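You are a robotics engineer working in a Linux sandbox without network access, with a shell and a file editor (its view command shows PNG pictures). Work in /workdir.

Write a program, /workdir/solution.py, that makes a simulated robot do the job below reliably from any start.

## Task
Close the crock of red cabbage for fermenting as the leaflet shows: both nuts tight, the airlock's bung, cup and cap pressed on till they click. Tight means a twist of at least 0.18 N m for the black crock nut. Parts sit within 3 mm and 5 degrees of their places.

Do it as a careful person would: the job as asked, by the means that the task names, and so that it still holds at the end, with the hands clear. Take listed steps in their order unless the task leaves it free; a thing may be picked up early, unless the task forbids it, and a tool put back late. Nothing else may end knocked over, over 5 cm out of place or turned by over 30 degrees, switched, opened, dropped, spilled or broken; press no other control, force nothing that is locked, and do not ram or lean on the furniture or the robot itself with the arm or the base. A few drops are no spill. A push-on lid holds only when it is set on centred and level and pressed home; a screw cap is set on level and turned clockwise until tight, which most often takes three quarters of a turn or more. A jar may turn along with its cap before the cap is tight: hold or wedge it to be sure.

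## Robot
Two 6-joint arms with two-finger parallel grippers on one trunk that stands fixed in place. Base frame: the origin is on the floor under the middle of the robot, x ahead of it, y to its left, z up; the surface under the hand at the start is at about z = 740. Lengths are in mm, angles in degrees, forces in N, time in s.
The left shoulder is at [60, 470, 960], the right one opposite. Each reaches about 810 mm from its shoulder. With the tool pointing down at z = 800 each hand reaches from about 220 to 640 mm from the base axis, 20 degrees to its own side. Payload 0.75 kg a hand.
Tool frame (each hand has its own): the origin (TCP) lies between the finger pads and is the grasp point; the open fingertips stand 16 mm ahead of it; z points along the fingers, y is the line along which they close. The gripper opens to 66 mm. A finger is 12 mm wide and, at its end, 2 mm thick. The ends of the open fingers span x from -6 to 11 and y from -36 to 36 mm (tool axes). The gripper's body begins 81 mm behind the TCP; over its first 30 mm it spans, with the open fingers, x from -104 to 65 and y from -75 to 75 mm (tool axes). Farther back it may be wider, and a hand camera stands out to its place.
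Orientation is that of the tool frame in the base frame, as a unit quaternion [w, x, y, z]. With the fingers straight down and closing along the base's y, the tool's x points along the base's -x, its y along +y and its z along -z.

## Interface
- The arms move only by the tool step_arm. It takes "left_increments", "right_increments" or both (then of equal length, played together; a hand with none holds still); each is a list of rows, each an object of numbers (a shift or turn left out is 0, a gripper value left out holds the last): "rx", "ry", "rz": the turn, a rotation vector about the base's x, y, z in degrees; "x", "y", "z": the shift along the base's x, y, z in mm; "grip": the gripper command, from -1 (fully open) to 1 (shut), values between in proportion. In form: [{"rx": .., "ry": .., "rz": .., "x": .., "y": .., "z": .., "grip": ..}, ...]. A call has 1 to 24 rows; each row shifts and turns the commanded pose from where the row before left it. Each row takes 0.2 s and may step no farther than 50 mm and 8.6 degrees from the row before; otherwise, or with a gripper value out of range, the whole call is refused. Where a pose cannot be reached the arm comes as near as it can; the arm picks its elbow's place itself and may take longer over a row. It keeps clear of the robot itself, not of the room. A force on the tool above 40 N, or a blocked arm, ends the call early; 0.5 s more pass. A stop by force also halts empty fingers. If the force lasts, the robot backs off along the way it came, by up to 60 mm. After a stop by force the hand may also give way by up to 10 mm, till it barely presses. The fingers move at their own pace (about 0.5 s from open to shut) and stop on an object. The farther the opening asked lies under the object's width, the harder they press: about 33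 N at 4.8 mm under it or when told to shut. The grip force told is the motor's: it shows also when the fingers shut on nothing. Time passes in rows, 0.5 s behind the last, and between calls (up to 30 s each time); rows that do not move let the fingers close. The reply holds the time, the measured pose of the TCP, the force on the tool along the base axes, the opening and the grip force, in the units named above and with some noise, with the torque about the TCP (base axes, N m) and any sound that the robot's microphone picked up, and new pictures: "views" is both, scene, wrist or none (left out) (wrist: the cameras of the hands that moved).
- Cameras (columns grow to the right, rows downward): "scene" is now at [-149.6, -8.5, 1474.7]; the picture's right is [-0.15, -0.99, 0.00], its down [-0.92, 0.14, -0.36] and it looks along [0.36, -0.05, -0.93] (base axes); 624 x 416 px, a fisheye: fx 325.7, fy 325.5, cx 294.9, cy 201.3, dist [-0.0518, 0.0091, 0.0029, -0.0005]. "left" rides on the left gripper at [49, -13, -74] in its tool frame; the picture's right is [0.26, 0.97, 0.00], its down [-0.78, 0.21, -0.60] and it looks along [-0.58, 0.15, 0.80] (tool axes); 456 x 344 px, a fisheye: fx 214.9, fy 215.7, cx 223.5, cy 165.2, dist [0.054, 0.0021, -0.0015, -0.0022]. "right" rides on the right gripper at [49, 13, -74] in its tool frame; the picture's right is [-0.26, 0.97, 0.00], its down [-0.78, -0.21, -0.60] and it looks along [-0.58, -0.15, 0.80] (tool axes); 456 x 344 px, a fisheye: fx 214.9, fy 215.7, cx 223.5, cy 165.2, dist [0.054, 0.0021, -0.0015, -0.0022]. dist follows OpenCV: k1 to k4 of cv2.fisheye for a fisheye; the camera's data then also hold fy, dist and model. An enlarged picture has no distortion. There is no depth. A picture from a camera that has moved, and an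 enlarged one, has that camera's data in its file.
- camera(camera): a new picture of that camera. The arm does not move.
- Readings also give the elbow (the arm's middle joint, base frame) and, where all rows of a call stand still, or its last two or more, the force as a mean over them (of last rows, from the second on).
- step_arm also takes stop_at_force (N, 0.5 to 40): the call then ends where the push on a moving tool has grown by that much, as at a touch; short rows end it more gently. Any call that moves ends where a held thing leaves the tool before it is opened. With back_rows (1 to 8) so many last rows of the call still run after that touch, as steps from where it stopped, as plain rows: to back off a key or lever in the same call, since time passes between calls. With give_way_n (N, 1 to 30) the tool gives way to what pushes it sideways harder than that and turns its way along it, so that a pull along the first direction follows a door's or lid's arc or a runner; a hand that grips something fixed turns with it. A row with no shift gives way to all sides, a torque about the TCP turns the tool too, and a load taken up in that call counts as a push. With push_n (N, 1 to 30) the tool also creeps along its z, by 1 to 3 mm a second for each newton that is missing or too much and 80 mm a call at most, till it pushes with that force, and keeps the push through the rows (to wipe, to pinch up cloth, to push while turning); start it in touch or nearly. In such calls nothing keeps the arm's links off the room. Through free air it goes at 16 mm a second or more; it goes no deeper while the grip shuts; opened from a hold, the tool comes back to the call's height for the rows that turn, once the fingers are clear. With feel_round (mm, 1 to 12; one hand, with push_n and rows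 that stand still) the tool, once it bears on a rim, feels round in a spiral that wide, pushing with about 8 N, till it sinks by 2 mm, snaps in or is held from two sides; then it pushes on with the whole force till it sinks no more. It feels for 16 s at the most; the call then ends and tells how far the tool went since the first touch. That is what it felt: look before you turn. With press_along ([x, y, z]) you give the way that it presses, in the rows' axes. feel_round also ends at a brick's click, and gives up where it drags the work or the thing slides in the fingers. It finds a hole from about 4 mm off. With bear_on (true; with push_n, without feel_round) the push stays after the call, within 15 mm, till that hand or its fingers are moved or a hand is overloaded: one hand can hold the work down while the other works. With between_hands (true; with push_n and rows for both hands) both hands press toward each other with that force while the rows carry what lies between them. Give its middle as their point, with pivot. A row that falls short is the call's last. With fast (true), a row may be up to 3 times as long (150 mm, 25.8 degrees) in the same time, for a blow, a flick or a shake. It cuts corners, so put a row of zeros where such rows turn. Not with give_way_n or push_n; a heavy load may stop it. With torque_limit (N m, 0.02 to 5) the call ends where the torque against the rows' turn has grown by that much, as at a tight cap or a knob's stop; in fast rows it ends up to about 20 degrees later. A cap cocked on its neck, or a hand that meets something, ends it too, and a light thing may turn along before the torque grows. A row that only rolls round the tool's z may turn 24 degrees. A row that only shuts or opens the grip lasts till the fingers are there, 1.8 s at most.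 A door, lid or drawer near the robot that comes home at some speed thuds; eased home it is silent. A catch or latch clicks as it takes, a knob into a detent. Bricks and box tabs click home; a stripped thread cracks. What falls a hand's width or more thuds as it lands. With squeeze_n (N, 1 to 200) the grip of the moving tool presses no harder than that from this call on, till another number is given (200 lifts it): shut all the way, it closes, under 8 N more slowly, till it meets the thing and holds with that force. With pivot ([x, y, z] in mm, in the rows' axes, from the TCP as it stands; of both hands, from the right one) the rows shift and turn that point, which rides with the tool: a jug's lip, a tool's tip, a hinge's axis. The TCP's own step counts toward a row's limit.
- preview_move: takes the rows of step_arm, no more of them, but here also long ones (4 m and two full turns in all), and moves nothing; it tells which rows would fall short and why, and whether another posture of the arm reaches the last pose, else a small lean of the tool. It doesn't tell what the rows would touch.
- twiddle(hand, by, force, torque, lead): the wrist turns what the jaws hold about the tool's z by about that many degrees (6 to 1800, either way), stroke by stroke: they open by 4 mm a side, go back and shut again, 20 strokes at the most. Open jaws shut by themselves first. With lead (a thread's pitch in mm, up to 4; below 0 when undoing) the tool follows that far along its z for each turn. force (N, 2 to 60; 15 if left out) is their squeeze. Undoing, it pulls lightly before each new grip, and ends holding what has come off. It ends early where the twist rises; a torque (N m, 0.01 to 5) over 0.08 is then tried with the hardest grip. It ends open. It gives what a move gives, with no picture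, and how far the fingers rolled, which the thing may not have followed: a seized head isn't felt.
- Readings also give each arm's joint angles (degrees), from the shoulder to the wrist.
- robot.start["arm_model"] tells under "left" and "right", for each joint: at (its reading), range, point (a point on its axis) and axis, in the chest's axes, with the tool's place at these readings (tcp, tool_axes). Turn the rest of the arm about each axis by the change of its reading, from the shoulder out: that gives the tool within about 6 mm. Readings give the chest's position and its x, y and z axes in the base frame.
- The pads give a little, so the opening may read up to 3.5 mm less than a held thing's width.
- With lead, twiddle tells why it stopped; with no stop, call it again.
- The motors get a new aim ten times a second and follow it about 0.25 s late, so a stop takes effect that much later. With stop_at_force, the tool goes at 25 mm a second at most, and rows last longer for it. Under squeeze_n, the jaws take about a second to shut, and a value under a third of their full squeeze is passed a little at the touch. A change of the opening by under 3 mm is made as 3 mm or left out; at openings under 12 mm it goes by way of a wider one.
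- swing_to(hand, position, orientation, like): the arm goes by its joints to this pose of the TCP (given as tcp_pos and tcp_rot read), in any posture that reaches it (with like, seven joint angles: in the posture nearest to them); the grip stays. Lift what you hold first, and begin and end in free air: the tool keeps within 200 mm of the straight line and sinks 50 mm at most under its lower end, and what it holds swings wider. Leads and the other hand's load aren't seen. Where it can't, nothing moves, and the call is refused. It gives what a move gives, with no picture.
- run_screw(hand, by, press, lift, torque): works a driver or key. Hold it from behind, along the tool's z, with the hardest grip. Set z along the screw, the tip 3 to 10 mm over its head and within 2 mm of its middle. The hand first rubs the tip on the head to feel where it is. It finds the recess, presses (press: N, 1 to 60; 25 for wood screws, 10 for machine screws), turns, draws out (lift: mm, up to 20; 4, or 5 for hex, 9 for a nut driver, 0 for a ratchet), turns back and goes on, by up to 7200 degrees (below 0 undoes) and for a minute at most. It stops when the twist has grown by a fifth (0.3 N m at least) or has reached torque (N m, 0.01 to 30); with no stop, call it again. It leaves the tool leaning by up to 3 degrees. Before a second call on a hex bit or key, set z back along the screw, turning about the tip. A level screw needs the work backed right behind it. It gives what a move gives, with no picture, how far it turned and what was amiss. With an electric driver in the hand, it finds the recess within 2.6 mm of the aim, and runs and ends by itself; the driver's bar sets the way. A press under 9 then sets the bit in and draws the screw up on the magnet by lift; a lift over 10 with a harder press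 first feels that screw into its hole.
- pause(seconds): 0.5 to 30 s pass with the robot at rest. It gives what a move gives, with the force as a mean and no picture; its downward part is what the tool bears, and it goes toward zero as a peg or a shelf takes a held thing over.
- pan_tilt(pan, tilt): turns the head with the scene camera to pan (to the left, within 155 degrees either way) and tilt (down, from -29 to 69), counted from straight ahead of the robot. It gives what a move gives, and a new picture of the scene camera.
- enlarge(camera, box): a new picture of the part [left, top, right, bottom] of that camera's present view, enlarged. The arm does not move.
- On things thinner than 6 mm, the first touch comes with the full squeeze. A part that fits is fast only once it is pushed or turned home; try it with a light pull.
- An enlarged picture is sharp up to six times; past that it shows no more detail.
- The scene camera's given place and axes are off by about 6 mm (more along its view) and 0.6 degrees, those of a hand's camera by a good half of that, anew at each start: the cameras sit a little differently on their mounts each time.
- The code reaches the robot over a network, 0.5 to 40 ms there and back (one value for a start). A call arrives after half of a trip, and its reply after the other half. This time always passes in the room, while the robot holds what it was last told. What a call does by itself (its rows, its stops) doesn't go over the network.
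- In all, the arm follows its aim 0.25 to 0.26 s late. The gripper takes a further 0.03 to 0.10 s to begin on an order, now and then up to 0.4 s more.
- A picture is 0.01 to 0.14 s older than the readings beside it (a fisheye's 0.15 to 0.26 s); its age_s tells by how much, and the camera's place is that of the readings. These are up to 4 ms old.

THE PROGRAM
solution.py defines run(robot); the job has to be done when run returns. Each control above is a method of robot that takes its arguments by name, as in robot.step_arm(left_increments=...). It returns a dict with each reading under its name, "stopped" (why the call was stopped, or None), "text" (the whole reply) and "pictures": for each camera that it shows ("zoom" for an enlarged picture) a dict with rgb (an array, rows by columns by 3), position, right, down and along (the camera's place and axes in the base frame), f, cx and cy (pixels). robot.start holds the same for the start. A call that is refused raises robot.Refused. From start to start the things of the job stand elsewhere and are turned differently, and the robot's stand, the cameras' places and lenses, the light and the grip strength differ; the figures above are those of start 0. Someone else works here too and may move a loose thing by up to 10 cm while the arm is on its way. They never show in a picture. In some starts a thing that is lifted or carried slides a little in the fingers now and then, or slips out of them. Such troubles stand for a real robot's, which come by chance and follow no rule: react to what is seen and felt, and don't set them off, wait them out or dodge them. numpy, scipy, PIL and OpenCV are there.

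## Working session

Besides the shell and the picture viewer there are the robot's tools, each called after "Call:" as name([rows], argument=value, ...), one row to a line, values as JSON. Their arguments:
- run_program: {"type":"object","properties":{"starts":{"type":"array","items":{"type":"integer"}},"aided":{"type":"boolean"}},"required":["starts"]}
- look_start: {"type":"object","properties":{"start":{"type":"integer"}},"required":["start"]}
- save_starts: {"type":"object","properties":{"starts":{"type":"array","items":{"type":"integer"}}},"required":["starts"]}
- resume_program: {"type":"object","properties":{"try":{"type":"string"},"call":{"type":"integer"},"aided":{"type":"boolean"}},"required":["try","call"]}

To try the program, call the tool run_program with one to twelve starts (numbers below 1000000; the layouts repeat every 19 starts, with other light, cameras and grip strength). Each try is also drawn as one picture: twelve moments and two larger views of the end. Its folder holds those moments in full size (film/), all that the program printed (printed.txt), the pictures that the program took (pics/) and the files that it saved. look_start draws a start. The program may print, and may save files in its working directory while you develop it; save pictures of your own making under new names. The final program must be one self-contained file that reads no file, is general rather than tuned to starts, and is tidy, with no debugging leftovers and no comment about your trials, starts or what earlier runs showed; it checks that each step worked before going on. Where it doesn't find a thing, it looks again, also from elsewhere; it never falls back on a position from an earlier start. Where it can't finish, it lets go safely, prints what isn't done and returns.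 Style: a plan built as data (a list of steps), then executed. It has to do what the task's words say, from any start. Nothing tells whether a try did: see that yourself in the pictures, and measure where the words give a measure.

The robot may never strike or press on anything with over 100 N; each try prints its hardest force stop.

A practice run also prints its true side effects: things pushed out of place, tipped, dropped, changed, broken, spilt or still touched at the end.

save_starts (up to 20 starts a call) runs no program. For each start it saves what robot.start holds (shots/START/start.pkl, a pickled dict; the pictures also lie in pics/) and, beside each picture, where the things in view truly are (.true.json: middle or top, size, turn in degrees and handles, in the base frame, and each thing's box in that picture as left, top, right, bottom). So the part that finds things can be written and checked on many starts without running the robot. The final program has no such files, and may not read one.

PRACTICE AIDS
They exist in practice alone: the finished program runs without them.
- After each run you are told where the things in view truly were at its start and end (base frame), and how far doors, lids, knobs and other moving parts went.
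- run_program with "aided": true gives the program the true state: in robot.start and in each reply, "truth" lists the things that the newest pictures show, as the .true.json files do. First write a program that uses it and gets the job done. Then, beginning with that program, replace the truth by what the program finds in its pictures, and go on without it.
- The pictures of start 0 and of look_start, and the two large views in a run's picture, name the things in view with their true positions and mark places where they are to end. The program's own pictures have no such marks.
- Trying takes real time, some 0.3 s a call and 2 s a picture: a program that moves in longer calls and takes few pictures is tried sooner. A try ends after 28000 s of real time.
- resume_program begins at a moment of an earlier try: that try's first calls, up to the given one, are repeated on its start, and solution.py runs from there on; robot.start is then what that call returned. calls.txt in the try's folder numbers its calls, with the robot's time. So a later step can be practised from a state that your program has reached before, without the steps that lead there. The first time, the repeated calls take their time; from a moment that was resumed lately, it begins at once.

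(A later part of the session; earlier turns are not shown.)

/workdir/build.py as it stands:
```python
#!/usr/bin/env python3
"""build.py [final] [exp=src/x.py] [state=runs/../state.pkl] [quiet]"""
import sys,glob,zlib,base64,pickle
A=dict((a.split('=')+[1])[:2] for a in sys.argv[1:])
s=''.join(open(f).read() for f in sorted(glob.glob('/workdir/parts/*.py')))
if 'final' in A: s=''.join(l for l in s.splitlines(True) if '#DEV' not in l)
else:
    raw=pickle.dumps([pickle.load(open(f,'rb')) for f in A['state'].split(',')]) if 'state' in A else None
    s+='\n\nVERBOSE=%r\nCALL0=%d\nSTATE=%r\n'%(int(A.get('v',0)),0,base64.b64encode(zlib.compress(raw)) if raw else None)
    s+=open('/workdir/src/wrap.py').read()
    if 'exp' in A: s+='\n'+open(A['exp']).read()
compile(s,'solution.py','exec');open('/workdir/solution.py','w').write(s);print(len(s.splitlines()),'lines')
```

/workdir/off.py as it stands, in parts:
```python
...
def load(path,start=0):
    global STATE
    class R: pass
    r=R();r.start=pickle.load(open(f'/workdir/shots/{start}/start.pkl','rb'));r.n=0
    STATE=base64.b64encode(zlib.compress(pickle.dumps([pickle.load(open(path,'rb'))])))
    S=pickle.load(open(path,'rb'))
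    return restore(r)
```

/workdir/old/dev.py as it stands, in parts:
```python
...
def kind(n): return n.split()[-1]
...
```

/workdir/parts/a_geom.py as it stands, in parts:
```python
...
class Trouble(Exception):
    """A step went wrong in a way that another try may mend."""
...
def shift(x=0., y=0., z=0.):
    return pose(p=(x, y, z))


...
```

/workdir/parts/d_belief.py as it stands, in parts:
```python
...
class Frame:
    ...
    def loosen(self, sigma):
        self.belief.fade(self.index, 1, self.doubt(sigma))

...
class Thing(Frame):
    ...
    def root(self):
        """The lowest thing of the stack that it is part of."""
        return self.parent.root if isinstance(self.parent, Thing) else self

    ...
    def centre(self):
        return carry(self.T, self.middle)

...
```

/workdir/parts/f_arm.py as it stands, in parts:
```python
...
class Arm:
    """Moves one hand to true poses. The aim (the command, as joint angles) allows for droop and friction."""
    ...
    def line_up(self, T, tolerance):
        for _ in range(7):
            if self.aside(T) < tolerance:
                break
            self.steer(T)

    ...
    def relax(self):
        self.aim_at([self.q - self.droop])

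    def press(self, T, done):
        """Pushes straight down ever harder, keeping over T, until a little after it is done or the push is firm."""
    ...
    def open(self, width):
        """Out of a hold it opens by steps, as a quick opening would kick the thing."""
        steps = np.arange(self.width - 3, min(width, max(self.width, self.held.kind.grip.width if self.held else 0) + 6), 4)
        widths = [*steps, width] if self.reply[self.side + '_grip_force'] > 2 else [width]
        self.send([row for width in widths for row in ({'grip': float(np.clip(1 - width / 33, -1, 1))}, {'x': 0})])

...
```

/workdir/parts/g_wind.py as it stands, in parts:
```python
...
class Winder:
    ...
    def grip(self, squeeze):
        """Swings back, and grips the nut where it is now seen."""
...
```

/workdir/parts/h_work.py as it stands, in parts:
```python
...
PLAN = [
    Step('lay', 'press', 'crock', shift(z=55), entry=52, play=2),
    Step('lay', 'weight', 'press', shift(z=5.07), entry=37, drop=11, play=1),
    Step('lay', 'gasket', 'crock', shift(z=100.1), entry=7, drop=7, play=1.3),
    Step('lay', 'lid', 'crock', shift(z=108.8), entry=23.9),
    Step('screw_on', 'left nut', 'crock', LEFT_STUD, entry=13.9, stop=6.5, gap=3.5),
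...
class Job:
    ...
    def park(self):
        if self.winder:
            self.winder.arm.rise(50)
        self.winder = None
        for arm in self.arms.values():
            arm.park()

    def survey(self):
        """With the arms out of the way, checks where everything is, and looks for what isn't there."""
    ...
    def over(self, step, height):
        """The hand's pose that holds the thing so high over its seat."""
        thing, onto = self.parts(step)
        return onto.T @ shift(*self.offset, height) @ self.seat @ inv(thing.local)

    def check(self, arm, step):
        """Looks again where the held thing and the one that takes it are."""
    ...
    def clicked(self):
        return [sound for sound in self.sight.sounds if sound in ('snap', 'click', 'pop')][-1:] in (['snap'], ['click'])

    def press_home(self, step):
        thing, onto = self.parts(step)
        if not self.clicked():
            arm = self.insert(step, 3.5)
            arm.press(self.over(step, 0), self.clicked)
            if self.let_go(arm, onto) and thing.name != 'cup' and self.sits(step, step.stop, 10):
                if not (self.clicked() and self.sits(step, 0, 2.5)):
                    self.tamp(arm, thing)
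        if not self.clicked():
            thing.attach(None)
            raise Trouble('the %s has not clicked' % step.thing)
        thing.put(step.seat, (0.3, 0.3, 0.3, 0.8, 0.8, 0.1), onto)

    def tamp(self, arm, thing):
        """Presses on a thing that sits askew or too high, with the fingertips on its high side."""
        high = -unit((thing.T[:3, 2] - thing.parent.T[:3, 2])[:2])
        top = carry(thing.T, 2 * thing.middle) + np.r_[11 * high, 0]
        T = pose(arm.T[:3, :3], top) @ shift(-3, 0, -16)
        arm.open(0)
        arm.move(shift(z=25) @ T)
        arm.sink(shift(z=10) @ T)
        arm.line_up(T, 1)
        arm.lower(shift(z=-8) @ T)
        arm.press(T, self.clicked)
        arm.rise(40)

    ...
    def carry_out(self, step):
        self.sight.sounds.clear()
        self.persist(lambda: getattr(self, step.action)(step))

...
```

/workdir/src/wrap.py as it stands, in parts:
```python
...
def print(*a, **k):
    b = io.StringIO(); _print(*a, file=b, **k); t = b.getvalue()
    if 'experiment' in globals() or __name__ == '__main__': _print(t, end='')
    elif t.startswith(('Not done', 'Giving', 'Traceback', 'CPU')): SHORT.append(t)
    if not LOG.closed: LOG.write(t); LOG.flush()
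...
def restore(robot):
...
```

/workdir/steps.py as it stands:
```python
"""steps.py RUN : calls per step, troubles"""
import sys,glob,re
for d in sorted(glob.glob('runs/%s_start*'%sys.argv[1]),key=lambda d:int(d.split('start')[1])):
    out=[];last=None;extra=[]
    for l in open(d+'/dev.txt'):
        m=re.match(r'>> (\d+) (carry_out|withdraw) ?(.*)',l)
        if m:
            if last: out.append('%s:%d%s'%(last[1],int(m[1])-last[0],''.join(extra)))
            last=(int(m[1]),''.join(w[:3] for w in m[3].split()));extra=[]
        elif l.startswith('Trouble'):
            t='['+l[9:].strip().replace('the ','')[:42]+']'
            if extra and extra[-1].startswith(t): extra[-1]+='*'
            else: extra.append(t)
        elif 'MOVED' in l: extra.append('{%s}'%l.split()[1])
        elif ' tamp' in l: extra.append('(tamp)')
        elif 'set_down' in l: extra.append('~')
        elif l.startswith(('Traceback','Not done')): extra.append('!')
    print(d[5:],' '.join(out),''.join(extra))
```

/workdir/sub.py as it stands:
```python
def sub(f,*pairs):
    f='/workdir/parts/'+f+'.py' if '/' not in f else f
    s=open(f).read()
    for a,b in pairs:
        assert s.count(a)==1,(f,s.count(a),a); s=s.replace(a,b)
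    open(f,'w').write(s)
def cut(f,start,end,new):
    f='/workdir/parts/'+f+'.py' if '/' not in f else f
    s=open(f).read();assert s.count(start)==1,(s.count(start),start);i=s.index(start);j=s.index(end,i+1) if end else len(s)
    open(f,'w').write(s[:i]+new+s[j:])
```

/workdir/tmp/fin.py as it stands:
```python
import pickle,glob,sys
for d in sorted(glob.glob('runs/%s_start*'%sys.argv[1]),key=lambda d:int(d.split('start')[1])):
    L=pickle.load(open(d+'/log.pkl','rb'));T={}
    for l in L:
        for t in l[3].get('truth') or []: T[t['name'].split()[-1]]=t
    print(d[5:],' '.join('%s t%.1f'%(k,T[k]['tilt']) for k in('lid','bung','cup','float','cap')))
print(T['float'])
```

```bash
cd /workdir; cp -r parts old/parts_ctx11b; python3 build.py final && cp solution.py old/final_047.py; python3 steps.py 047 | cut -c1-260; python3 tmp/fin.py 047; grep -c Trouble runs/047*/dev.txt; grep Trouble runs/047*/dev.txt | cut -c1-220
```

```text
1858 lines
047_start1003 pre:83 wei:64 gas:53 lid:70 lefnut:178 rignut:367 lefnut:118 rignut:128 lefnut:25 bun:98(tamp) cup:122~ flo:79 cap:78 
047_start1004 pre:83 wei:69 gas:53 lid:224 lefnut:161 rignut:289 lefnut:115 rignut:81 lefnut:25 bun:81 cup:77 flo:73 cap:83 
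047_start1007 pre:73 wei:78 gas:55 lid:74 lefnut:175 rignut:253 lefnut:194 rignut:80 lefnut:25 bun:77 cup:84 flo:99[float is not where it was] cap:76 
047_start1012 pre:159{weight}~{weight}{weight}{weight}{weight}{weight}{weight}~ wei:75 gas:54 lid:74 lefnut:184 rignut:222 lefnut:214 rignut:91 lefnut:28 bun:177[right arm was stopped: stopped in row 3 (r](tamp) cup:81 flo:80[float is not where it was] cap:117
047_start1013 pre:81 wei:65 gas:62 lid:102 lefnut:161 rignut:270 lefnut:135 rignut:95 lefnut:26 bun:78 cup:83 flo:70 cap:75 
047_start1018 pre:87 wei:80 gas:53 lid:69 lefnut:244~ rignut:232 lefnut:199 rignut:82 lefnut:23 bun:101(tamp) cup:85 flo:77 cap:81 
047_start1020 pre:72 wei:67 gas:55 lid:73 lefnut:157 rignut:253 lefnut:137 rignut:98 lefnut:23 bun:86 cup:85 flo:84 cap:67 
047_start1021 pre:79 wei:72 gas:51 lid:80 lefnut:158 rignut:313 lefnut:96 rignut:51 lefnut:24 bun:85 cup:87 flo:72 cap:82 
047_start1022 pre:72 wei:77 gas:81[gasket is not where it was] lid:71 lefnut:145 rignut:397 lefnut:132 rignut:112 lefnut:28 bun:78 cup:128~ flo:67 cap:82 
047_start1024 pre:79 wei:71 gas:71 lid:71 lefnut:172 rignut:324 lefnut:126 rignut:159 lefnut:23 bun:80 cup:82 flo:68 cap:89(tamp) 
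047_start1025 pre:91 wei:66 gas:63 lid:74 lefnut:189 rignut:255 lefnut:179 rignut:99 lefnut:25 bun:79 cup:86 flo:84 cap:84 
047_start1026 pre:83 wei:71 gas:63 lid:291[lid is not where it was] lefnut:183 rignut:244 lefnut:177 rignut:126 lefnut:25 bun:99(tamp) cup:89{holder} flo:68 cap:87 
047_start1003 lid t0.0 bung t1.0 cup t1.0 float t1.0 cap t1.0
047_start1004 lid t0.0 bung t1.0 cup t1.0 float t1.0 cap t1.0
047_start1007 lid t0.0 bung t3.0 cup t3.0 float t3.0 cap t3.0
047_start1012 lid t0.0 bung t0.0 cup t0.0 float t0.0 cap t0.0
047_start1013 lid t0.0 bung t1.0 cup t1.0 float t1.0 cap t1.0
047_start1018 lid t0.0 bung t1.0 cup t1.0 float t1.0 cap t1.0
047_start1020 lid t0.0 bung t0.0 cup t0.0 float t1.0 cap t0.0
047_start1021 lid t0.0 bung t1.0 cup t1.0 float t1.0 cap t1.0
047_start1022 lid t0.0 bung t1.0 cup t1.0 float t1.0 cap t1.0
047_start1024 lid t0.0 bung t2.0 cup t2.0 float t2.0 cap t2.0
047_start1025 lid t0.0 bung t2.0 cup t2.0 float t2.0 cap t2.0
047_start1026 lid t0.0 bung t2.0 cup t2.0 float t2.0 cap t2.0
{'name': 'airlock float', 'centre': [522.0, 8.0, 920.0], 'size': [22.0, 22.0, 38.0], 'yaw': -95.0, 'tilt': 2, 'foot_top_z': [901.0, 940.0]}
runs/047_start1003/dev.txt:0
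runs/047_start1004/dev.txt:0
runs/047_start1007/dev.txt:1
runs/047_start1012/dev.txt:2
runs/047_start1013/dev.txt:0
runs/047_start1018/dev.txt:0
runs/047_start1020/dev.txt:0
runs/047_start1021/dev.txt:0
runs/047_start1022/dev.txt:1
runs/047_start1024/dev.txt:0
runs/047_start1025/dev.txt:0
runs/047_start1026/dev.txt:1
runs/047_start1007/dev.txt:Trouble: the float is not where it was
runs/047_start1012/dev.txt:Trouble: the right arm was stopped: stopped in row 3 (right hand): the force on the tool passed its limit at 40 N (the readings are from after the stop); the commanded pose is now the measured 
runs/047_start1012/dev.txt:Trouble: the float is not where it was
runs/047_start1022/dev.txt:Trouble: the gasket is not where it was
runs/047_start1026/dev.txt:Trouble: the lid is not where it was
```

```bash
cd /workdir && cat > tmp/tilt.py <<'EOF'
import pickle,glob,sys,re
for d in sorted(glob.glob('/workdir/runs/%s_*'%sys.argv[1])):
    L=pickle.load(open(d+'/log.pkl','rb'))
    marks={int(m.group(1)):m.group(2)+':'+m.group(3).strip()[-3:] for m in re.finditer(r'>> (\d+) (carry_out|tamp)(.*)',open(d+'/dev.txt').read())}
    out=[];last=None;on=False
    for n,name,k,r in L:
        if n in marks and (marks[n].endswith('ung') or on): on=True;out.append('|'+marks[n].replace('carry_out:',''))
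        if not on: continue
        if 'snap' in str(r.get('heard','')): out.append('SNAP%d'%n)
        if name=='step_arm' and 'grip' in str(k): out.append('g')
        for t in r.get('truth') or []:
            if t['name'].endswith('bung') and t['centre'][2]>870 and t['centre'][2]<884 and t['tilt']!=last:
                last=t['tilt'];out.append('%d@%d'%(last,n))
    print(d[14:],' '.join(out))
EOF
python3 tmp/tilt.py 047; cat runs/047*/dev.txt | grep -o "heard[^|]*" | sed 's/[0-9.]*//g' | sort | uniq -c | sort -rn | head
```

```text
047_start1003 |ung g g g 0@1213 1@1214 0@1215 1@1216 0@1222 1@1225 0@1226 1@1227 0@1231 SNAP1232 2@1232 3@1234 g 2@1235 |tamp:ung g 0@1248 |cup g g g g g SNAP1367 g |oat g g g |cap g g SNAP1524 1@1524 g g g
047_start1004 |ung g g g 0@1224 1@1225 SNAP1244 2@1244 g |cup g g 1@1315 0@1317 SNAP1319 1@1319 g |oat g g g |cap g g SNAP1468 g g g
047_start1007 |ung g g g 0@1127 1@1130 0@1135 1@1136 2@1143 3@1144 SNAP1145 1@1147 2@1148 g |cup g g 1@1213 0@1226 SNAP1228 1@1232 g |oat g g g g g g 2@1332 |cap g g 1@1390 2@1391 1@1393 SNAP1403 2@1403 3@1404 g g g
047_start1012 |ung g g g 1@1231 0@1257 g 1@1310 0@1314 g |tamp:ung g 1@1339 SNAP1340 4@1340 0@1342 |cup g g SNAP1417 g |oat g g g g g g |cap g g SNAP1609 g g g
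047_start1013 |ung g g g 0@1116 1@1127 4@1133 SNAP1134 2@1135 0@1136 g |cup g g SNAP1216 1@1216 g |oat g g g |cap g g 0@1352 SNAP1361 1@1361 g g g
047_start1018 |ung g g g 0@1197 1@1212 3@1214 SNAP1216 4@1216 g |tamp:ung g 2@1232 1@1233 0@1236 |cup g g SNAP1316 g |oat g g g |cap g g 1@1460 0@1463 1@1471 2@1472 SNAP1473 g 1@1478 g g
047_start1020 |ung g g g 0@1064 1@1067 SNAP1084 g |cup g g 0@1154 SNAP1168 g |oat g g g |cap g g SNAP1319 1@1320 g 0@1324 g g
047_start1021 |ung g g g 0@1049 SNAP1067 g |cup g g SNAP1154 g 1@1159 |oat g g g |cap g g 0@1298 SNAP1308 1@1308 2@1309 1@1312 g g g
047_start1022 |ung g g g 1@1248 0@1249 1@1254 SNAP1256 g |cup g g g g g 0@1377 SNAP1381 g |oat g g g |cap g g 1@1523 SNAP1525 0@1525 1@1532 g g g
047_start1024 |ung g g g 1@1225 SNAP1235 0@1236 g |cup g g SNAP1317 g |oat g g g |cap g g SNAP1457 1@1457 g |tamp:cap g 0@1476 2@1481 g g
047_start1025 |ung g g g 0@1161 2@1172 4@1173 6@1174 7@1175 8@1176 7@1178 SNAP1179 5@1179 4@1180 3@1181 2@1182 1@1183 g |cup g g 0@1264 SNAP1265 1@1265 2@1269 g |oat g g g |cap g g 1@1418 0@1425 1@1432 SNAP1433 2@1433 g g g
047_start1026 |ung g g g 0@1390 1@1404 2@1406 SNAP1407 4@1407 g |tamp:ung g 3@1421 1@1422 0@1427 |cup g g SNAP1509 1@1509 g |oat g g g |cap g g 0@1649 1@1663 SNAP1664 2@1664 g g g
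     36 heard: snap
```

```bash
cd /workdir && cat > tmp/offs.py <<'EOF'
import pickle,glob,sys,re,numpy as np
name=sys.argv[2];ref=sys.argv[3] if len(sys.argv)>3 else 'crock'
for d in sorted(glob.glob('/workdir/runs/%s_*'%sys.argv[1])):
    L=pickle.load(open(d+'/log.pkl','rb'))
    marks={int(m.group(1)):m.group(2).strip()[:3] for m in re.finditer(r'>> (\d+) carry_out(.*)',open(d+'/dev.txt').read())}
    out=[];last=None;on=False;C=None
    for n,nm,k,r in L:
        if on and n in marks: out.append('|'+marks[n])
        if on and nm=='step_arm' and 'grip' in str(k) and '|' not in ''.join(out): out.append('g')
        T={t['name'].split()[-1]:t for t in r.get('truth') or []}
        if ref in T: C=np.array(T[ref]['centre'])
        if name in T and C is not None:
            o=np.array(T[name]['centre'])-C
            if np.hypot(*o[:2])<8 and o[2]<float(sys.argv[4]):
                on=True;s='(%d,%d,%d)t%d'%(*o,T[name]['tilt'])
                if s!=last and len(out)<14: out.append(s)
                last=s
    print(d[14:],' '.join(out[:14]),'END',last)
EOF
python3 tmp/offs.py 047 press crock 16; for s in 1003 1018 1022 1025; do grep -m6 -E "^offset|^laid" runs/047_start$s/dev.txt | head -5 | tail -3; done
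```

```text
047_start1003 (-1,0,15)t1 (-1,0,12)t1 (-1,0,10)t0 (0,-1,10)t0 (1,-2,10)t0 g (2,-2,10)t0 |wei (1,-2,10)t0 (2,-2,10)t0 |gas |lid |lef (2,-2,9)t0 END (1,-2,10)t0
047_start1004 (-1,0,15)t0 (0,-1,15)t0 (-1,-1,10)t0 (0,-1,10)t0 g |wei |gas |lid |lef (0,0,10)t0 (0,-1,10)t0 (1,-1,10)t0 (0,-1,10)t0 |rig END (0,-1,10)t0
047_start1007 (-3,1,10)t0 (-2,0,11)t1 (-1,-1,10)t0 (-1,0,10)t0 g (0,0,10)t0 |wei (-1,0,10)t0 |gas |lid |lef (0,0,10)t0 (0,1,10)t0 |rig END (-1,1,10)t0
047_start1012 (-1,1,15)t1 (-3,0,10)t0 (-2,1,10)t0 (-1,1,10)t0 (0,2,10)t0 g (-1,2,10)t0 |wei (0,2,10)t0 |gas |lid |lef (-1,2,10)t0 (0,1,10)t0 END (-1,1,10)t0
047_start1013 (-1,0,13)t1 (-1,0,11)t1 (0,0,11)t1 (0,0,10)t0 g (1,0,10)t0 |wei (1,-1,10)t0 |gas |lid (1,0,10)t0 |lef (2,0,10)t0 (2,-1,10)t0 END (1,0,10)t0
047_start1018 (-1,0,14)t1 (-1,0,13)t1 (0,0,11)t1 (0,-1,11)t1 (0,-1,10)t0 g (0,-2,10)t0 |wei (1,-2,10)t0 |gas |lid |lef (0,-2,10)t0 (1,-2,10)t0 END (0,-2,10)t0
047_start1020 (-2,0,13)t0 (-1,0,12)t0 (-1,0,10)t0 (-1,0,12)t0 (0,-1,12)t0 g (0,0,10)t0 |wei (-1,0,10)t0 |gas |lid |lef (0,0,10)t0 (0,-1,10)t0 END (-1,0,10)t0
047_start1021 (2,1,13)t1 (1,1,11)t1 (1,1,10)t0 g |wei |gas |lid |lef (1,0,10)t0 (1,1,10)t0 (0,1,10)t0 (1,1,10)t0 |rig (0,1,10)t0 END (1,1,10)t0
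047_start1022 (-1,-1,14)t0 (-1,-1,12)t0 (-1,-1,10)t0 (0,-1,10)t0 (0,-2,10)t0 g |wei |gas |lid |lef (0,-3,10)t0 (0,-2,10)t0 (-1,-2,10)t0 (0,-2,10)t0 END (0,-2,10)t0
047_start1024 (0,0,14)t0 (0,0,11)t0 (-1,-1,10)t0 (0,-1,10)t0 g |wei (1,0,10)t0 (0,0,10)t0 (-1,-1,10)t0 |gas |lid |lef (-2,-1,9)t0 (-2,-1,10)t0 END (-1,-1,10)t0
047_start1025 (-1,0,15)t1 (-1,1,11)t1 (-1,0,11)t1 (0,0,11)t1 (0,-1,10)t0 (1,-1,10)t0 g (1,-2,10)t0 |wei (1,-1,10)t0 (0,0,10)t0 (1,-1,10)t0 (1,-2,10)t0 (0,-2,10)t0 END (0,-2,10)t0
047_start1026 (-2,1,15)t1 (-1,-2,15)t0 (0,0,13)t0 (0,1,10)t0 (1,0,10)t0 (1,-1,10)t0 g (2,-2,10)t0 |wei (2,-1,10)t0 |gas |lid (3,-1,10)t0 |lef END (2,-1,10)t0
offset [ 0.27  0.55 59.57 -0.33 -0.36  0.03]
offset [ 1.9  -2.42  1.23 -1.03 -1.4  -0.01]
laid press [  -4.14   -2.02   56.11   -0.2    -0.48 -175.05] [np.float64(0.9081513752731569), np.float64(0.8814364221319476)]
offset [-0.33  0.59 58.34 -0.14 -0.25  0.34]
offset [ 0.76 -1.43  0.68 -0.49 -0.54  0.34]
laid press [  -2.53   -0.77   55.7    -0.19   -0.21 -169.57] [np.float64(0.9268072069144606), np.float64(0.9192999367186755)]
offset [-0.48  0.01 57.82  0.07  0.11  0.04]
offset [ 0.25 -1.92  0.92 -0.2  -0.16 -0.07]
laid press [ -1.82   0.07  57.03  -0.06   0.46 174.7 ] [np.float64(0.8745414647626426), np.float64(0.9328010785332768)]
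offset [-0.89  0.35 59.88 -0.49 -0.35  0.15]
offset [ 0.8  -0.81  0.63 -0.15 -0.17  0.11]
laid press [  -1.14   -1.08   55.81   -0.09   -0.19 -174.77] [np.float64(0.9024888637962398), np.float64(0.8811970596122025)]
```

```bash
cd /workdir && cat > tmp/e10.py <<'EOF'
from sub import *
sub('h_work',
("shift(z=55), entry=52, play=2)","shift(z=55), entry=52, drop=2.5, play=2)"),
("""            arm.press(self.over(step, 0), self.clicked)
""","""            arm.press(self.over(step, 0), self.clicked)
            if self.clicked() and thing.name == 'cap':
                self.straighten(arm, step)
"""),
("""    def tamp(self, arm, thing):""","""    def straighten(self, arm, step):
        \"\"\"The airlock gives a little in the lid. Leads its top, still held, back over the crock's axis.\"\"\"
        self.things['bung'].loosen((0, 0, 0, 2, 2, 0))
        for _ in range(3):
            self.check(arm, step)
            aside = (arm.held.root.T - arm.held.T)[:2, 3] if False else (self.things['crock'].T - arm.held.T)[:2, 3]
            print('  straighten', aside) #DEV
            if norm(aside) < 0.7:
                break
            arm.line_up(shift(*aside) @ arm.T, 0.4)
        arm.relax()

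    def tamp(self, arm, thing):"""))
sub('h_work',("(arm.held.root.T - arm.held.T)[:2, 3] if False else ",""))
EOF
./py tmp/e10.py; cat > src/x9.py <<'EOF'
def experiment(robot):
    job = restore(robot)
    job.carry_out(PLAN[-1])
    job.park(); job.survey()
    T = {t['name'].split()[-1]: t for l in robot.log for t in l[3].get('truth') or []}
    print('END', [(k, T[k]['centre'], T[k]['tilt']) for k in ('crock', 'bung', 'cap', 'float')])
EOF
for s in 1007 1025 1026 1024; do ls runs/047_start$s/state_*carry_out.pkl | tail -1; done; python3 build.py exp=src/x9.py v=0 state=$(for s in 1007 1025 1026 1024; do ls runs/047_start$s/state_*carry_out.pkl | tail -1; done | paste -sd,)
```

```text
runs/047_start1007/state_1336_carry_out.pkl
runs/047_start1025/state_1358_carry_out.pkl
runs/047_start1026/state_1586_carry_out.pkl
runs/047_start1024/state_1394_carry_out.pkl
2033 lines
```

Call:
resume_program(try="047_start1007", call=1336, aided=true)

```text
start 1007: the program ran to its end; ended at 1910 s after 116 calls; force stops 0; side effects: none; picture: runs/048_start1007/film.png
truly, at the start (base frame, mm): red cabbage crock middle [521.0, 12.0, 806.0], turned -88.0 degrees; cabbage press middle [389.0, 269.0, 761.0], turned 71.0 degrees; crock weight middle [375.0, 140.0, 752.0], turned 174.0 degrees; crock gasket middle [558.0, 252.0, 744.0], turned -90.0 degrees; crock lid middle [566.0, -229.0, 754.0], turned 4.0 degrees; airlock float middle [303.0, -204.0, 759.0], turned 47.0 degrees; black crock nut middle [372.0, 35.0, 749.0], turned -126.0 degrees; black crock nut middle [336.0, -29.0, 749.0], turned 49.0 degrees; airlock bung middle [400.0, -36.0, 752.0], turned 125.0 degrees; airlock cup middle [317.0, -104.0, 760.0], turned -44.0 degrees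; airlock cap middle [342.0, -296.0, 750.0], turned 82.0 degrees; airlock holder middle [360.0, -125.0, 750.0], turned -90.0 degrees; fermenting crock leaflet middle [748.0, 29.0, 943.0], turned -91.0 degrees
truly, at the end (base frame, mm): red cabbage crock middle [521.0, 11.0, 806.0], turned -90.0 degrees; cabbage press middle [520.0, 12.0, 816.0], turned -12.0 degrees; crock weight middle [520.0, 13.0, 812.0], turned 134.0 degrees; crock gasket middle [520.0, 10.0, 844.0], turned -56.0 degrees; crock lid middle [521.0, 12.0, 863.0], turned 90.0 degrees; airlock float middle [518.0, 10.0, 921.0], turned -59.0 degrees; black crock nut middle [521.0, 106.0, 868.0], turned 163.0 degrees; black crock nut middle [520.0, -84.0, 868.0], turned -4.0 degrees; airlock bung middle [521.0, 12.0, 878.0], turned 114.0 degrees; airlock cup middle [520.0, 11.0, 905.0], turned -81.0 degrees; airlock cap middle [519.0, 11.0, 937.0], turned -173.0 degrees
truly, parts that move: light switch rocker turns from -7 (shut) to 7 (open) degrees: 7 at the start, 7 to 7 on the way, 7 at the end
>> 1336 carry_out cap
>> 1336 survey 
>> 1341 pick right cap
gripped cap 45.2 33.3
   vs truth: cap [-2, 1, 1] t2/1 @[346.0, -291.0, 798.0] [786.0, 809.0]
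>> 1364 check right cap
offset [-1.12  0.42 48.75  0.26  0.24  0.22]
   vs truth: cup [-1, 2, 0] t1/2 @[521.0, 12.0, 904.0] [873.0, 936.0]; cap [-1, 3, 1] t1/3 @[519.0, 11.0, 984.0] [972.0, 996.0]
>> 1369 check right cap
offset [-0.5  -0.39 32.27  0.44 -0.25  0.08]
   vs truth: cup [-1, 2, 1] t1/2 @[521.0, 12.0, 904.0] [873.0, 936.0]; cap [-1, 2, 0] t2/3 @[519.0, 11.0, 968.0] [955.0, 980.0]
>> 1382 check right cap
offset [-1.45  0.19 17.57  0.85 -0.72  0.05]
   vs truth: cup [-1, 2, 1] t1/2 @[521.0, 12.0, 904.0] [873.0, 936.0]; cap [-1, 2, 1] t2/4 @[518.0, 11.0, 953.0] [940.0, 966.0]
>> 1408 check right cap
offset [ 0.55  0.55  2.46  2.32 -1.84 -0.12]
   vs truth: cup [-1, 2, 1] t1/1 @[521.0, 12.0, 904.0] [873.0, 936.0]; cap [-1, 2, 0] t4/5 @[520.0, 11.0, 938.0] [925.0, 951.0]
  press 1413 [ 1.2   0.15  1.89  2.13 -1.9  -0.15] [4.3, 5.2, 2.5] 45.2
  press 1414 [ 0.84 -0.24  1.27  1.91 -1.76 -0.05] [5.8, 6.4, 4.3] 45.2
  press 1415 [ 0.33 -0.86  0.96  1.65 -1.72 -0.16] [8.2, 8.2, 8.8] 45.2
   [1416 step_arm] heard: snap
  press 1416 [-0.56 -1.5   0.34  1.58 -1.47 -0.27] [5.7, 5.7, 9.1] 45.2
  press 1417 [-0.66 -1.61  0.34  1.55 -1.48 -0.17] [5.9, 4.5, 11.4] 45.2
  press 1418 [-0.67 -1.46  0.34  1.63 -1.49  0.01] [5.2, 4.4, 13.5] 45.2
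  press 1419 [-0.56 -1.47  0.24  1.57 -1.56  0.25] [3.3, 3.8, 17.5] 45.2
>> 1420 check right cap
offset [ 0.02  0.04  0.71  0.23 -0.1   0.07]
   vs truth: cup [-1, 2, 0] t3/4 @[520.0, 11.0, 905.0] [872.0, 938.0]; cap [-1, 2, 1] t3/4 @[518.0, 10.0, 936.0] [924.0, 949.0]
  straighten [1.58 0.89]
>> 1431 check right cap
offset [ 0.61  0.91  0.72  0.98 -0.7   0.01]
   vs truth: cup [-1, 2, 0] t3/2 @[520.0, 11.0, 905.0] [873.0, 937.0]; cap [-1, 2, 0] t4/2 @[519.0, 11.0, 937.0] [925.0, 948.0]
  straighten [ 0.74 -0.34]
>> 1436 check right cap
offset [ 0.46  0.65  0.68  0.94 -0.6   0.03]
   vs truth: cup [-1, 2, 0] t3/2 @[520.0, 11.0, 905.0] [873.0, 937.0]; cap [-1, 2, 0] t4/2 @[519.0, 11.0, 937.0] [925.0, 948.0]
  straighten [ 0.84 -0.19]
laid cap [-0.04 -1.18 53.21  1.51  1.52 14.77] [np.float64(0.751105868261982), np.float64(0.7842068522455092)]
>> 1450 survey 
END [('crock', [521.0, 11.0, 806.0], 0), ('bung', [521.0, 12.0, 878.0], 2), ('cap', [519.0, 11.0, 937.0], 2), ('float', [518.0, 10.0, 921.0], 2)]
CPU 10 s
```

Call:
resume_program(try="047_start1025", call=1358, aided=true)

```text
start 1025: the program ran to its end; ended at 1826 s after 120 calls; force stops 0; side effects: none; picture: runs/049_start1025/film.png
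truly, at the start (base frame, mm): red cabbage crock middle [522.0, 6.0, 806.0], turned -89.0 degrees; cabbage press middle [368.0, 311.0, 761.0], turned 119.0 degrees; crock weight middle [327.0, 156.0, 752.0], turned 173.0 degrees; crock gasket middle [558.0, 252.0, 744.0], turned -90.0 degrees; crock lid middle [547.0, -226.0, 754.0], turned 2.0 degrees; airlock float middle [391.0, -197.0, 759.0], turned -87.0 degrees; black crock nut middle [359.0, 90.0, 749.0], turned 173.0 degrees; black crock nut middle [325.0, 17.0, 749.0], turned -82.0 degrees; airlock bung middle [400.0, -42.0, 752.0], turned 111.0 degrees; airlock cup middle [318.0, -56.0, 760.0], turned -143.0 degrees; airlock cap middle [342.0, -270.0, 750.0], turned 166.0 degrees; airlock holder middle [360.0, -125.0, 750.0], turned -90.0 degrees; fermenting crock leaflet middle [732.0, 17.0, 943.0], turned -88.0 degrees
truly, at the end (base frame, mm): red cabbage crock middle [520.0, 2.0, 806.0], turned -90.0 degrees; cabbage press middle [520.0, 0.0, 816.0], turned 33.0 degrees; crock weight middle [520.0, 1.0, 812.0], turned 97.0 degrees; crock gasket middle [518.0, 2.0, 844.0], turned -162.0 degrees; crock lid middle [520.0, 3.0, 863.0], turned 90.0 degrees; airlock float middle [521.0, 2.0, 920.0], turned -156.0 degrees; black crock nut middle [521.0, 97.0, 868.0], turned 62.0 degrees; black crock nut middle [519.0, -93.0, 868.0], turned -87.0 degrees; airlock bung middle [520.0, 3.0, 877.0], turned 90.0 degrees; airlock cup middle [520.0, 2.0, 904.0], turned -153.0 degrees; airlock cap middle [521.0, 2.0, 936.0], turned -35.0 degrees
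truly, parts that move: light switch rocker turns from -7 (shut) to 7 (open) degrees: 7 at the start, 7 to 7 on the way, 7 at the end
>> 1358 carry_out cap
>> 1358 survey 
>> 1363 pick right cap
gripped cap 45.0 32.6
   vs truth: cap [0, -6, 1] t0/0 @[344.0, -269.0, 793.0] [783.0, 804.0]
>> 1384 check right cap
offset [-1.8  -0.61 46.92 -0.31  0.21  0.11]
   vs truth: cup [1, -6, 0] t1/2 @[519.0, 3.0, 904.0] [873.0, 936.0]; cap [0, -5, 1] t1/1 @[517.0, 2.0, 981.0] [970.0, 993.0]
>> 1389 check right cap
offset [-1.88  2.09 32.76  0.7   0.06  0.4 ]
   vs truth: cup [1, -6, 0] t1/2 @[519.0, 3.0, 904.0] [873.0, 936.0]; cap [0, -5, 1] t2/2 @[517.0, 4.0, 967.0] [956.0, 978.0]
>> 1401 check right cap
offset [ 0.41  0.75 17.49  0.88 -0.37  0.15]
   vs truth: cup [1, -6, 0] t1/2 @[519.0, 3.0, 904.0] [873.0, 936.0]; cap [0, -5, 1] t2/2 @[519.0, 3.0, 952.0] [940.0, 963.0]
>> 1421 check right cap
offset [ 1.92  1.31  2.88  1.21 -0.97 -0.1 ]
   vs truth: cup [0, -6, 0] t1/1 @[520.0, 3.0, 904.0] [873.0, 935.0]; cap [1, -6, 0] t3/2 @[520.0, 4.0, 938.0] [926.0, 949.0]
  press 1426 [ 0.86 -0.79  2.26  0.84 -0.87 -0.23] [3.4, 2.9, 2.3] 45.0
  press 1427 [ 0.53 -0.9   1.61  0.74 -0.77 -0.02] [-2.4, -5.0, 4.9] 45.0
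  press 1428 [ 0.32 -0.83  1.68  0.72 -0.66 -0.02] [0.3, -1.0, 6.9] 45.0
   [1429 step_arm] heard: snap
  press 1429 [-0.33 -1.26  0.78  0.46 -0.33  0.13] [-1.8, -3.5, 8.4] 45.0
  press 1430 [-0.43 -1.25  0.69  0.51 -0.33  0.02] [4.1, 3.2, 13.5] 45.0
  press 1431 [-0.43 -1.25  0.69  0.51 -0.33  0.02] [0.9, -1.5, 13.1] 45.0
  press 1432 [-0.24 -1.19  0.66  0.49 -0.22  0.01] [0.3, -1.7, 15.6] 45.0
>> 1433 check right cap
offset [-0.23 -0.25  1.16  0.61 -0.99  0.07]
   vs truth: cup [1, -6, 0] t1/1 @[519.0, 3.0, 904.0] [873.0, 936.0]; cap [1, -5, 1] t2/1 @[519.0, 2.0, 936.0] [925.0, 947.0]
  straighten [ 0.1  -0.74]
>> 1444 check right cap
offset [ 0.32 -0.63  1.32  0.97 -1.01  0.15]
   vs truth: cup [1, -5, 0] t0/1 @[520.0, 2.0, 904.0] [873.0, 936.0]; cap [1, -6, 1] t2/1 @[520.0, 2.0, 936.0] [925.0, 947.0]
  straighten [-0.9  -0.34]
>> 1455 check right cap
offset [ 0.55 -0.62  1.17  1.09 -1.28  0.26]
   vs truth: cup [1, -6, 0] t0/1 @[520.0, 3.0, 904.0] [873.0, 936.0]; cap [0, -5, 1] t2/1 @[521.0, 2.0, 936.0] [925.0, 947.0]
  straighten [-1.51 -0.37]
laid cap [-2.11  0.52 53.71 -0.23 -0.23 69.94] [np.float64(0.9463064220489783), np.float64(0.9563554567091652)]
>> 1476 survey 
END [('crock', [520.0, 2.0, 806.0], 0), ('bung', [520.0, 3.0, 877.0], 1), ('cap', [521.0, 2.0, 936.0], 1), ('float', [521.0, 2.0, 920.0], 1)]
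CPU 8 s
```

```bash
cd /workdir && cat > tmp/e11.py <<'EOF'
from sub import *
sub('h_work',("""        for _ in range(3):
            self.check(arm, step)
            aside""","""        for _ in range(2):
            self.check(arm, step)
            aside"""),("norm(aside) < 0.7","norm(aside) < 1"))
EOF
./py tmp/e11.py; python3 - <<'EOF'
import pickle,glob,re,numpy as np
seen=set()
for f in sorted(glob.glob('/workdir/runs/0[2-4]*/dev.txt')):
    s=open(f).read().split('\n')
    for i,l in enumerate(s):
        if l.startswith('Trouble') and ('held thing' in l or 'slipped' in l) or 'heard: thud' in l:
            prev=[x for x in s[:i] if x.startswith('>>')][-2:]
            print(f[14:-8],prev,l[:150])
EOF
ls runs | sed 's/_.*//' | uniq -c | awk '$1>3' | tr '\n' ' '
```

```text
037_start12 ['>> 310 survey ', '>> 315 pick left gasket'] Trouble: the left arm was stopped: stopped in row 9 (left hand): the held thing left the tool; the commanded pose is now the measured one
037_start2 ['>> 928 check left right nut', '>> 931 leave left right nut']    [932 step_arm] heard: thud
037_start4 ['>> 316 recover ', '>> 320 survey '] Trouble: the left arm was stopped: stopped in row 10 (left hand): the held thing left the tool; the commanded pose is now the measured one
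037_start9 ['>> 430 check left left nut', '>> 433 leave left left nut']    [434 step_arm] heard: thud
037_start9 ['>> 430 check left left nut', '>> 433 leave left left nut']    [435 step_arm] heard: thud, thud
038_start2 ['>> 67 survey ', '>> 69 pick left press'] Trouble: the left arm was stopped: stopped in row 8 (left hand): the held thing left the tool; the commanded pose is now the measured one
038_start5 ['>> 149 check left press', '>> 154 check left press'] Trouble: the left arm was stopped: stopped in row 2 (left hand): the held thing left the tool; the commanded pose is now the measured one
041_start1000 ['>> 364 survey ', '>> 370 pick left gasket'] Trouble: the left arm was stopped: stopped in row 8 (left hand): the held thing left the tool; the commanded pose is now the measured one
     10 010       8 035       8 037       8 038      10 039      12 041       8 045      12 047 
```

```bash
cd /workdir && python3 - <<'EOF'
import pickle,glob,re,numpy as np
for f in sorted(glob.glob('/workdir/runs/03[5-9]*/dev.txt')+glob.glob('/workdir/runs/04[017]*/dev.txt'),key=lambda f:(int(f.split('start')[1][:-8])%19,f)):
    d=f[:-8]
    try: L=pickle.load(open(d+'/log.pkl','rb'))
    except: continue
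    s=open(f).read()
    marks=[(int(m.group(1)),m.group(2),m.group(3).strip()) for m in re.finditer(r'>> (\d+) (\w+)(.*)',s)]
    last={};ev=[]
    for n,nm,k,r in L:
        for t in r.get('truth') or []:
            name=t['name'].split()[-1]
            if name in('nut','rocker'): continue
            c=np.array(t['centre'])
            if name in last:
                n0,c0=last[name]
                if np.linalg.norm(c-c0)>25 and abs(c[2]-c0[2])<3 and (c[2]<780 or name in('crock','leaflet')):
                    cur=[m for m in marks if m[0]<=n][-1:]
                    busy=[m for m in marks if n0-1<=m[0]<=n and m[1]=='set_down'] or (cur and cur[0][1]=='set_down')
                    if not busy: ev.append('%s %.0fmm @%d-%d %s'%(name,np.linalg.norm(c-c0),n0,n,cur[0][1:] if cur else ''))
            last[name]=(n,c)
    slip=[int(n) for n,nm,k,r in L if 'held thing' in str(r.get('stopped'))]
    if ev or slip: print(int(d.split('start')[1])%19,d[14:],ev[:4],'slip',slip)
EOF
```

```text
0 047_start1007 ["float 53mm @1244-1245 ('pick', 'right float')"] slip []
0 047_start1026 ["lid 71mm @292-293 ('pick', 'right lid')"] slip []
2 038_start2 [] slip [87]
4 037_start4 [] slip [322]
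4 038_start4 ["press 30mm @74-75 ('pick', 'left press')"] slip []
5 038_start5 ["crock 44mm @156-157 ('check', 'left press')"] slip [158]
5 047_start1012 ["float 75mm @1434-1435 ('pick', 'right float')"] slip []
6 037_start6 ["weight 50mm @165-166 ('pick', 'left weight')", "weight 30mm @166-167 ('pick', 'left weight')"] slip []
6 038_start6 ["weight 88mm @159-160 ('pick', 'left weight')"] slip []
6 041_start1013 ["leaflet 105mm @255-256 ('pick', 'left gasket')"] slip []
8 039_start8 ["lid 30mm @321-322 ('pick', 'left lid')"] slip []
9 038_start9 ["weight 66mm @144-145 ('pick', 'left weight')"] slip []
9 041_start1016 ["press 30mm @69-70 ('pick', 'left press')"] slip []
12 037_start12 [] slip [337]
12 041_start1000 [] slip [387]
12 041_start1019 ["press 94mm @153-154 ('pick', 'right press')"] slip []
15 039_start15 ["weight 85mm @147-148 ('pick', 'left weight')"] slip []
15 041_start1003 ["press 50mm @72-73 ('pick', 'left press')"] slip []
15 047_start1022 ["gasket 60mm @228-229 ('pick', 'left gasket')"] slip []
16 041_start1004 ["gasket 77mm @226-227 ('pick', 'left gasket')"] slip []
17 047_start1024 ["gasket 52mm @229-230 ('pick', 'left gasket')"] slip []
18 039_start18 ["bung 69mm @1154-1155 ('pick', 'left bung')"] slip []
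18 047_start1025 ["press 53mm @73-74 ('pick', 'left press')"] slip []
```

```bash
cd /workdir && python3 - <<'EOF'
import pickle,glob,re,numpy as np
for d,n0,name in (('038_start2',87,'press'),('037_start4',322,'gasket'),('037_start12',337,'gasket'),('041_start1000',387,'gasket')):
    L=pickle.load(open('/workdir/runs/'+d+'/log.pkl','rb'))
    print(d)
    for n,nm,k,r in L:
        if n0-6<=n<=n0+1 and nm!='enlarge':
            T=[(t['centre'],t['tilt']) for t in r.get('truth') or [] if t['name'].endswith(name)]
            rows=k.get('left_increments',[])
            print('  ',n,nm,len(rows),'grip' if 'grip' in str(k) else '',r.get('t'),r.get('left_tcp_pos'),r.get('left_gripper_width'),r.get('left_grip_force'),T,r.get('heard',''),(r.get('stopped') or '')[:30])
EOF
```

```text
038_start2
   81 step_arm 1  112.8 [419.5, 436.8, 792.0] 31.9 0.1 [([419.0, 440.0, 761.0], 0)]  
   82 step_arm 1  113.5 [419.5, 436.8, 786.5] 31.9 0.0 [([419.0, 440.0, 761.0], 0)]  
   83 step_arm 1  114.4 [420.8, 436.6, 784.0] 31.9 0.1 [([419.0, 440.0, 761.0], 0)]  
   85 step_arm 1  115.2 [420.2, 437.1, 783.4] 31.9 0.1 [([419.0, 440.0, 761.0], 0)]  
   86 step_arm 4 grip 116.7 [420.3, 437.4, 783.2] 16.6 32.6 [([419.0, 440.0, 761.0], 0)]  
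   87 step_arm 8  119.4 [418.3, 437.9, 825.3] 0.0 25.7 [([415.0, 439.0, 761.0], 0)]  stopped in row 8 (left hand): 
   88 step_arm 2 grip 120.5 [418.5, 438.1, 825.4] 30.0 0.0 [([415.0, 439.0, 761.0], 0)]  
037_start4
   316 step_arm 8  372.4 [503.4, 26.2, 868.8] 13.7 33.2 [([563.0, 74.0, 848.0], 4)]  stopped in row 8 (left hand): 
   317 step_arm 10  374.9 [515.3, 22.4, 968.1] 8.6 33.0 [([573.0, 74.0, 944.0], 7)]  
   318 step_arm 9  377.3 [505.6, 27.1, 949.0] 8.6 32.9 [([563.0, 79.0, 925.0], 5)]  
   319 step_arm 6  379.1 [503.9, 27.5, 924.4] 8.6 32.8 [([562.0, 79.0, 900.0], 4)]  
   320 step_arm 0 grip 380.0 [503.8, 27.6, 923.8] 8.6 33.2 [([561.0, 79.0, 900.0], 4)]  
   321 swing_to 0  380.8 [498.8, 27.0, 905.6] 8.6 33.0 [([556.0, 79.0, 881.0], 4)]  
   322 step_arm 24  384.0 [511.6, 121.9, 941.9] 0.0 26.0 [([558.0, 96.0, 848.0], 6)]  stopped in row 10 (left hand):
   323 step_arm 2 grip 385.1 [512.1, 122.0, 942.0] 29.9 0.2 [([558.0, 96.0, 848.0], 6)]  
037_start12
   331 step_arm 1  434.6 [546.2, 235.0, 758.1] 23.7 0.0 [([608.0, 202.0, 744.0], 0)]  
   333 step_arm 4 grip 436.3 [547.1, 235.1, 758.0] 9.7 33.2 [([609.0, 204.0, 746.0], 1)]  
   334 step_arm 8  438.4 [545.1, 234.5, 796.1] 9.7 33.0 [([607.0, 204.0, 783.0], 1)]  
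   336 swing_to 0  439.3 [545.0, 234.6, 796.3] 9.7 33.4 [([607.0, 204.0, 783.0], 1)]  
   337 step_arm 24  442.2 [491.4, 234.6, 841.0] 0.0 25.9 [([549.0, 209.0, 744.0], 0)]  stopped in row 9 (left hand): 
   338 step_arm 2 grip 443.3 [491.4, 234.7, 840.9] 29.9 0.0 [([549.0, 209.0, 744.0], 0)]  
041_start1000
   381 step_arm 1  471.2 [540.7, 216.2, 765.0] 23.5 0.0 [([608.0, 202.0, 744.0], 0)]  
   382 step_arm 1  471.9 [540.6, 216.6, 761.6] 23.5 0.0 [([608.0, 202.0, 744.0], 0)]  
   383 step_arm 1  472.6 [540.6, 216.5, 760.9] 23.8 0.6 [([608.0, 202.0, 744.0], 0)]  
   385 step_arm 1  473.6 [541.8, 216.5, 760.8] 24.5 2.1 [([608.0, 202.0, 744.0], 0)]  
   386 step_arm 4 grip 475.1 [542.1, 216.5, 760.8] 9.2 32.9 [([609.0, 206.0, 746.0], 1)]  
   387 step_arm 8  477.5 [539.4, 218.0, 800.9] 0.0 22.7 [([604.0, 209.0, 744.0], 0)]  stopped in row 8 (left hand): 
   388 step_arm 2 grip 478.6 [539.4, 217.9, 801.0] 16.0 0.0 [([604.0, 209.0, 744.0], 0)]  
```

```bash
cd /workdir && cat > src/slip.py <<'EOF'
_send = Arm.send
SLIP = dict(done=set(), far=0, thing=None, rng=None)
def send(self, rows, **options):
    th = self.held
    if SLIP['rng'] is None: SLIP['rng'] = np.random.default_rng(int(abs(self.sight.robot.start['left_tcp_pos'][0]) * 1000 + abs(self.sight.robot.start['right_tcp_pos'][1]) * 10))
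    if th is None or th.name in SLIP['done'] or 'grip' in rows[0]: return _send(self, rows, **options)
    if SLIP['thing'] is not th: SLIP.update(thing=th, far=0, at=SLIP['rng'].uniform(30, 130))
    for k, row in enumerate(rows):
        SLIP['far'] += norm([row.get(a, 0) for a in 'xyz'])
        if SLIP['far'] > SLIP['at']:
            SLIP['done'].add(th.name)
            go = rows[:k + 1] + [{**r, 'grip': float(np.clip(1 - (max(self.width, th.kind.grip.width) + 6) / 33, -1, 1))} for r in (rows + [{'x': 0}] * 3)[k + 1:k + 4]]
            _send(self, go + [{'x': 0}] * 2); _send(self, [{'grip': 1}, {'x': 0}, {'x': 0}])
            T = [(t['centre'], t['tilt']) for t in getattr(self.sight.robot, 'last_truth', []) if t['name'].endswith(th.name.split()[-1])]
            print('SLIP', th.name, 'at %.0f' % SLIP['at'], 'from', th.centre.round(0), 'now', T)
            self.aim = self.q
            raise Trouble('injected slip')
    return _send(self, rows, **options)
Arm.send = send
EOF
python3 build.py v=1 exp=src/slip.py
```

```text
2046 lines
```

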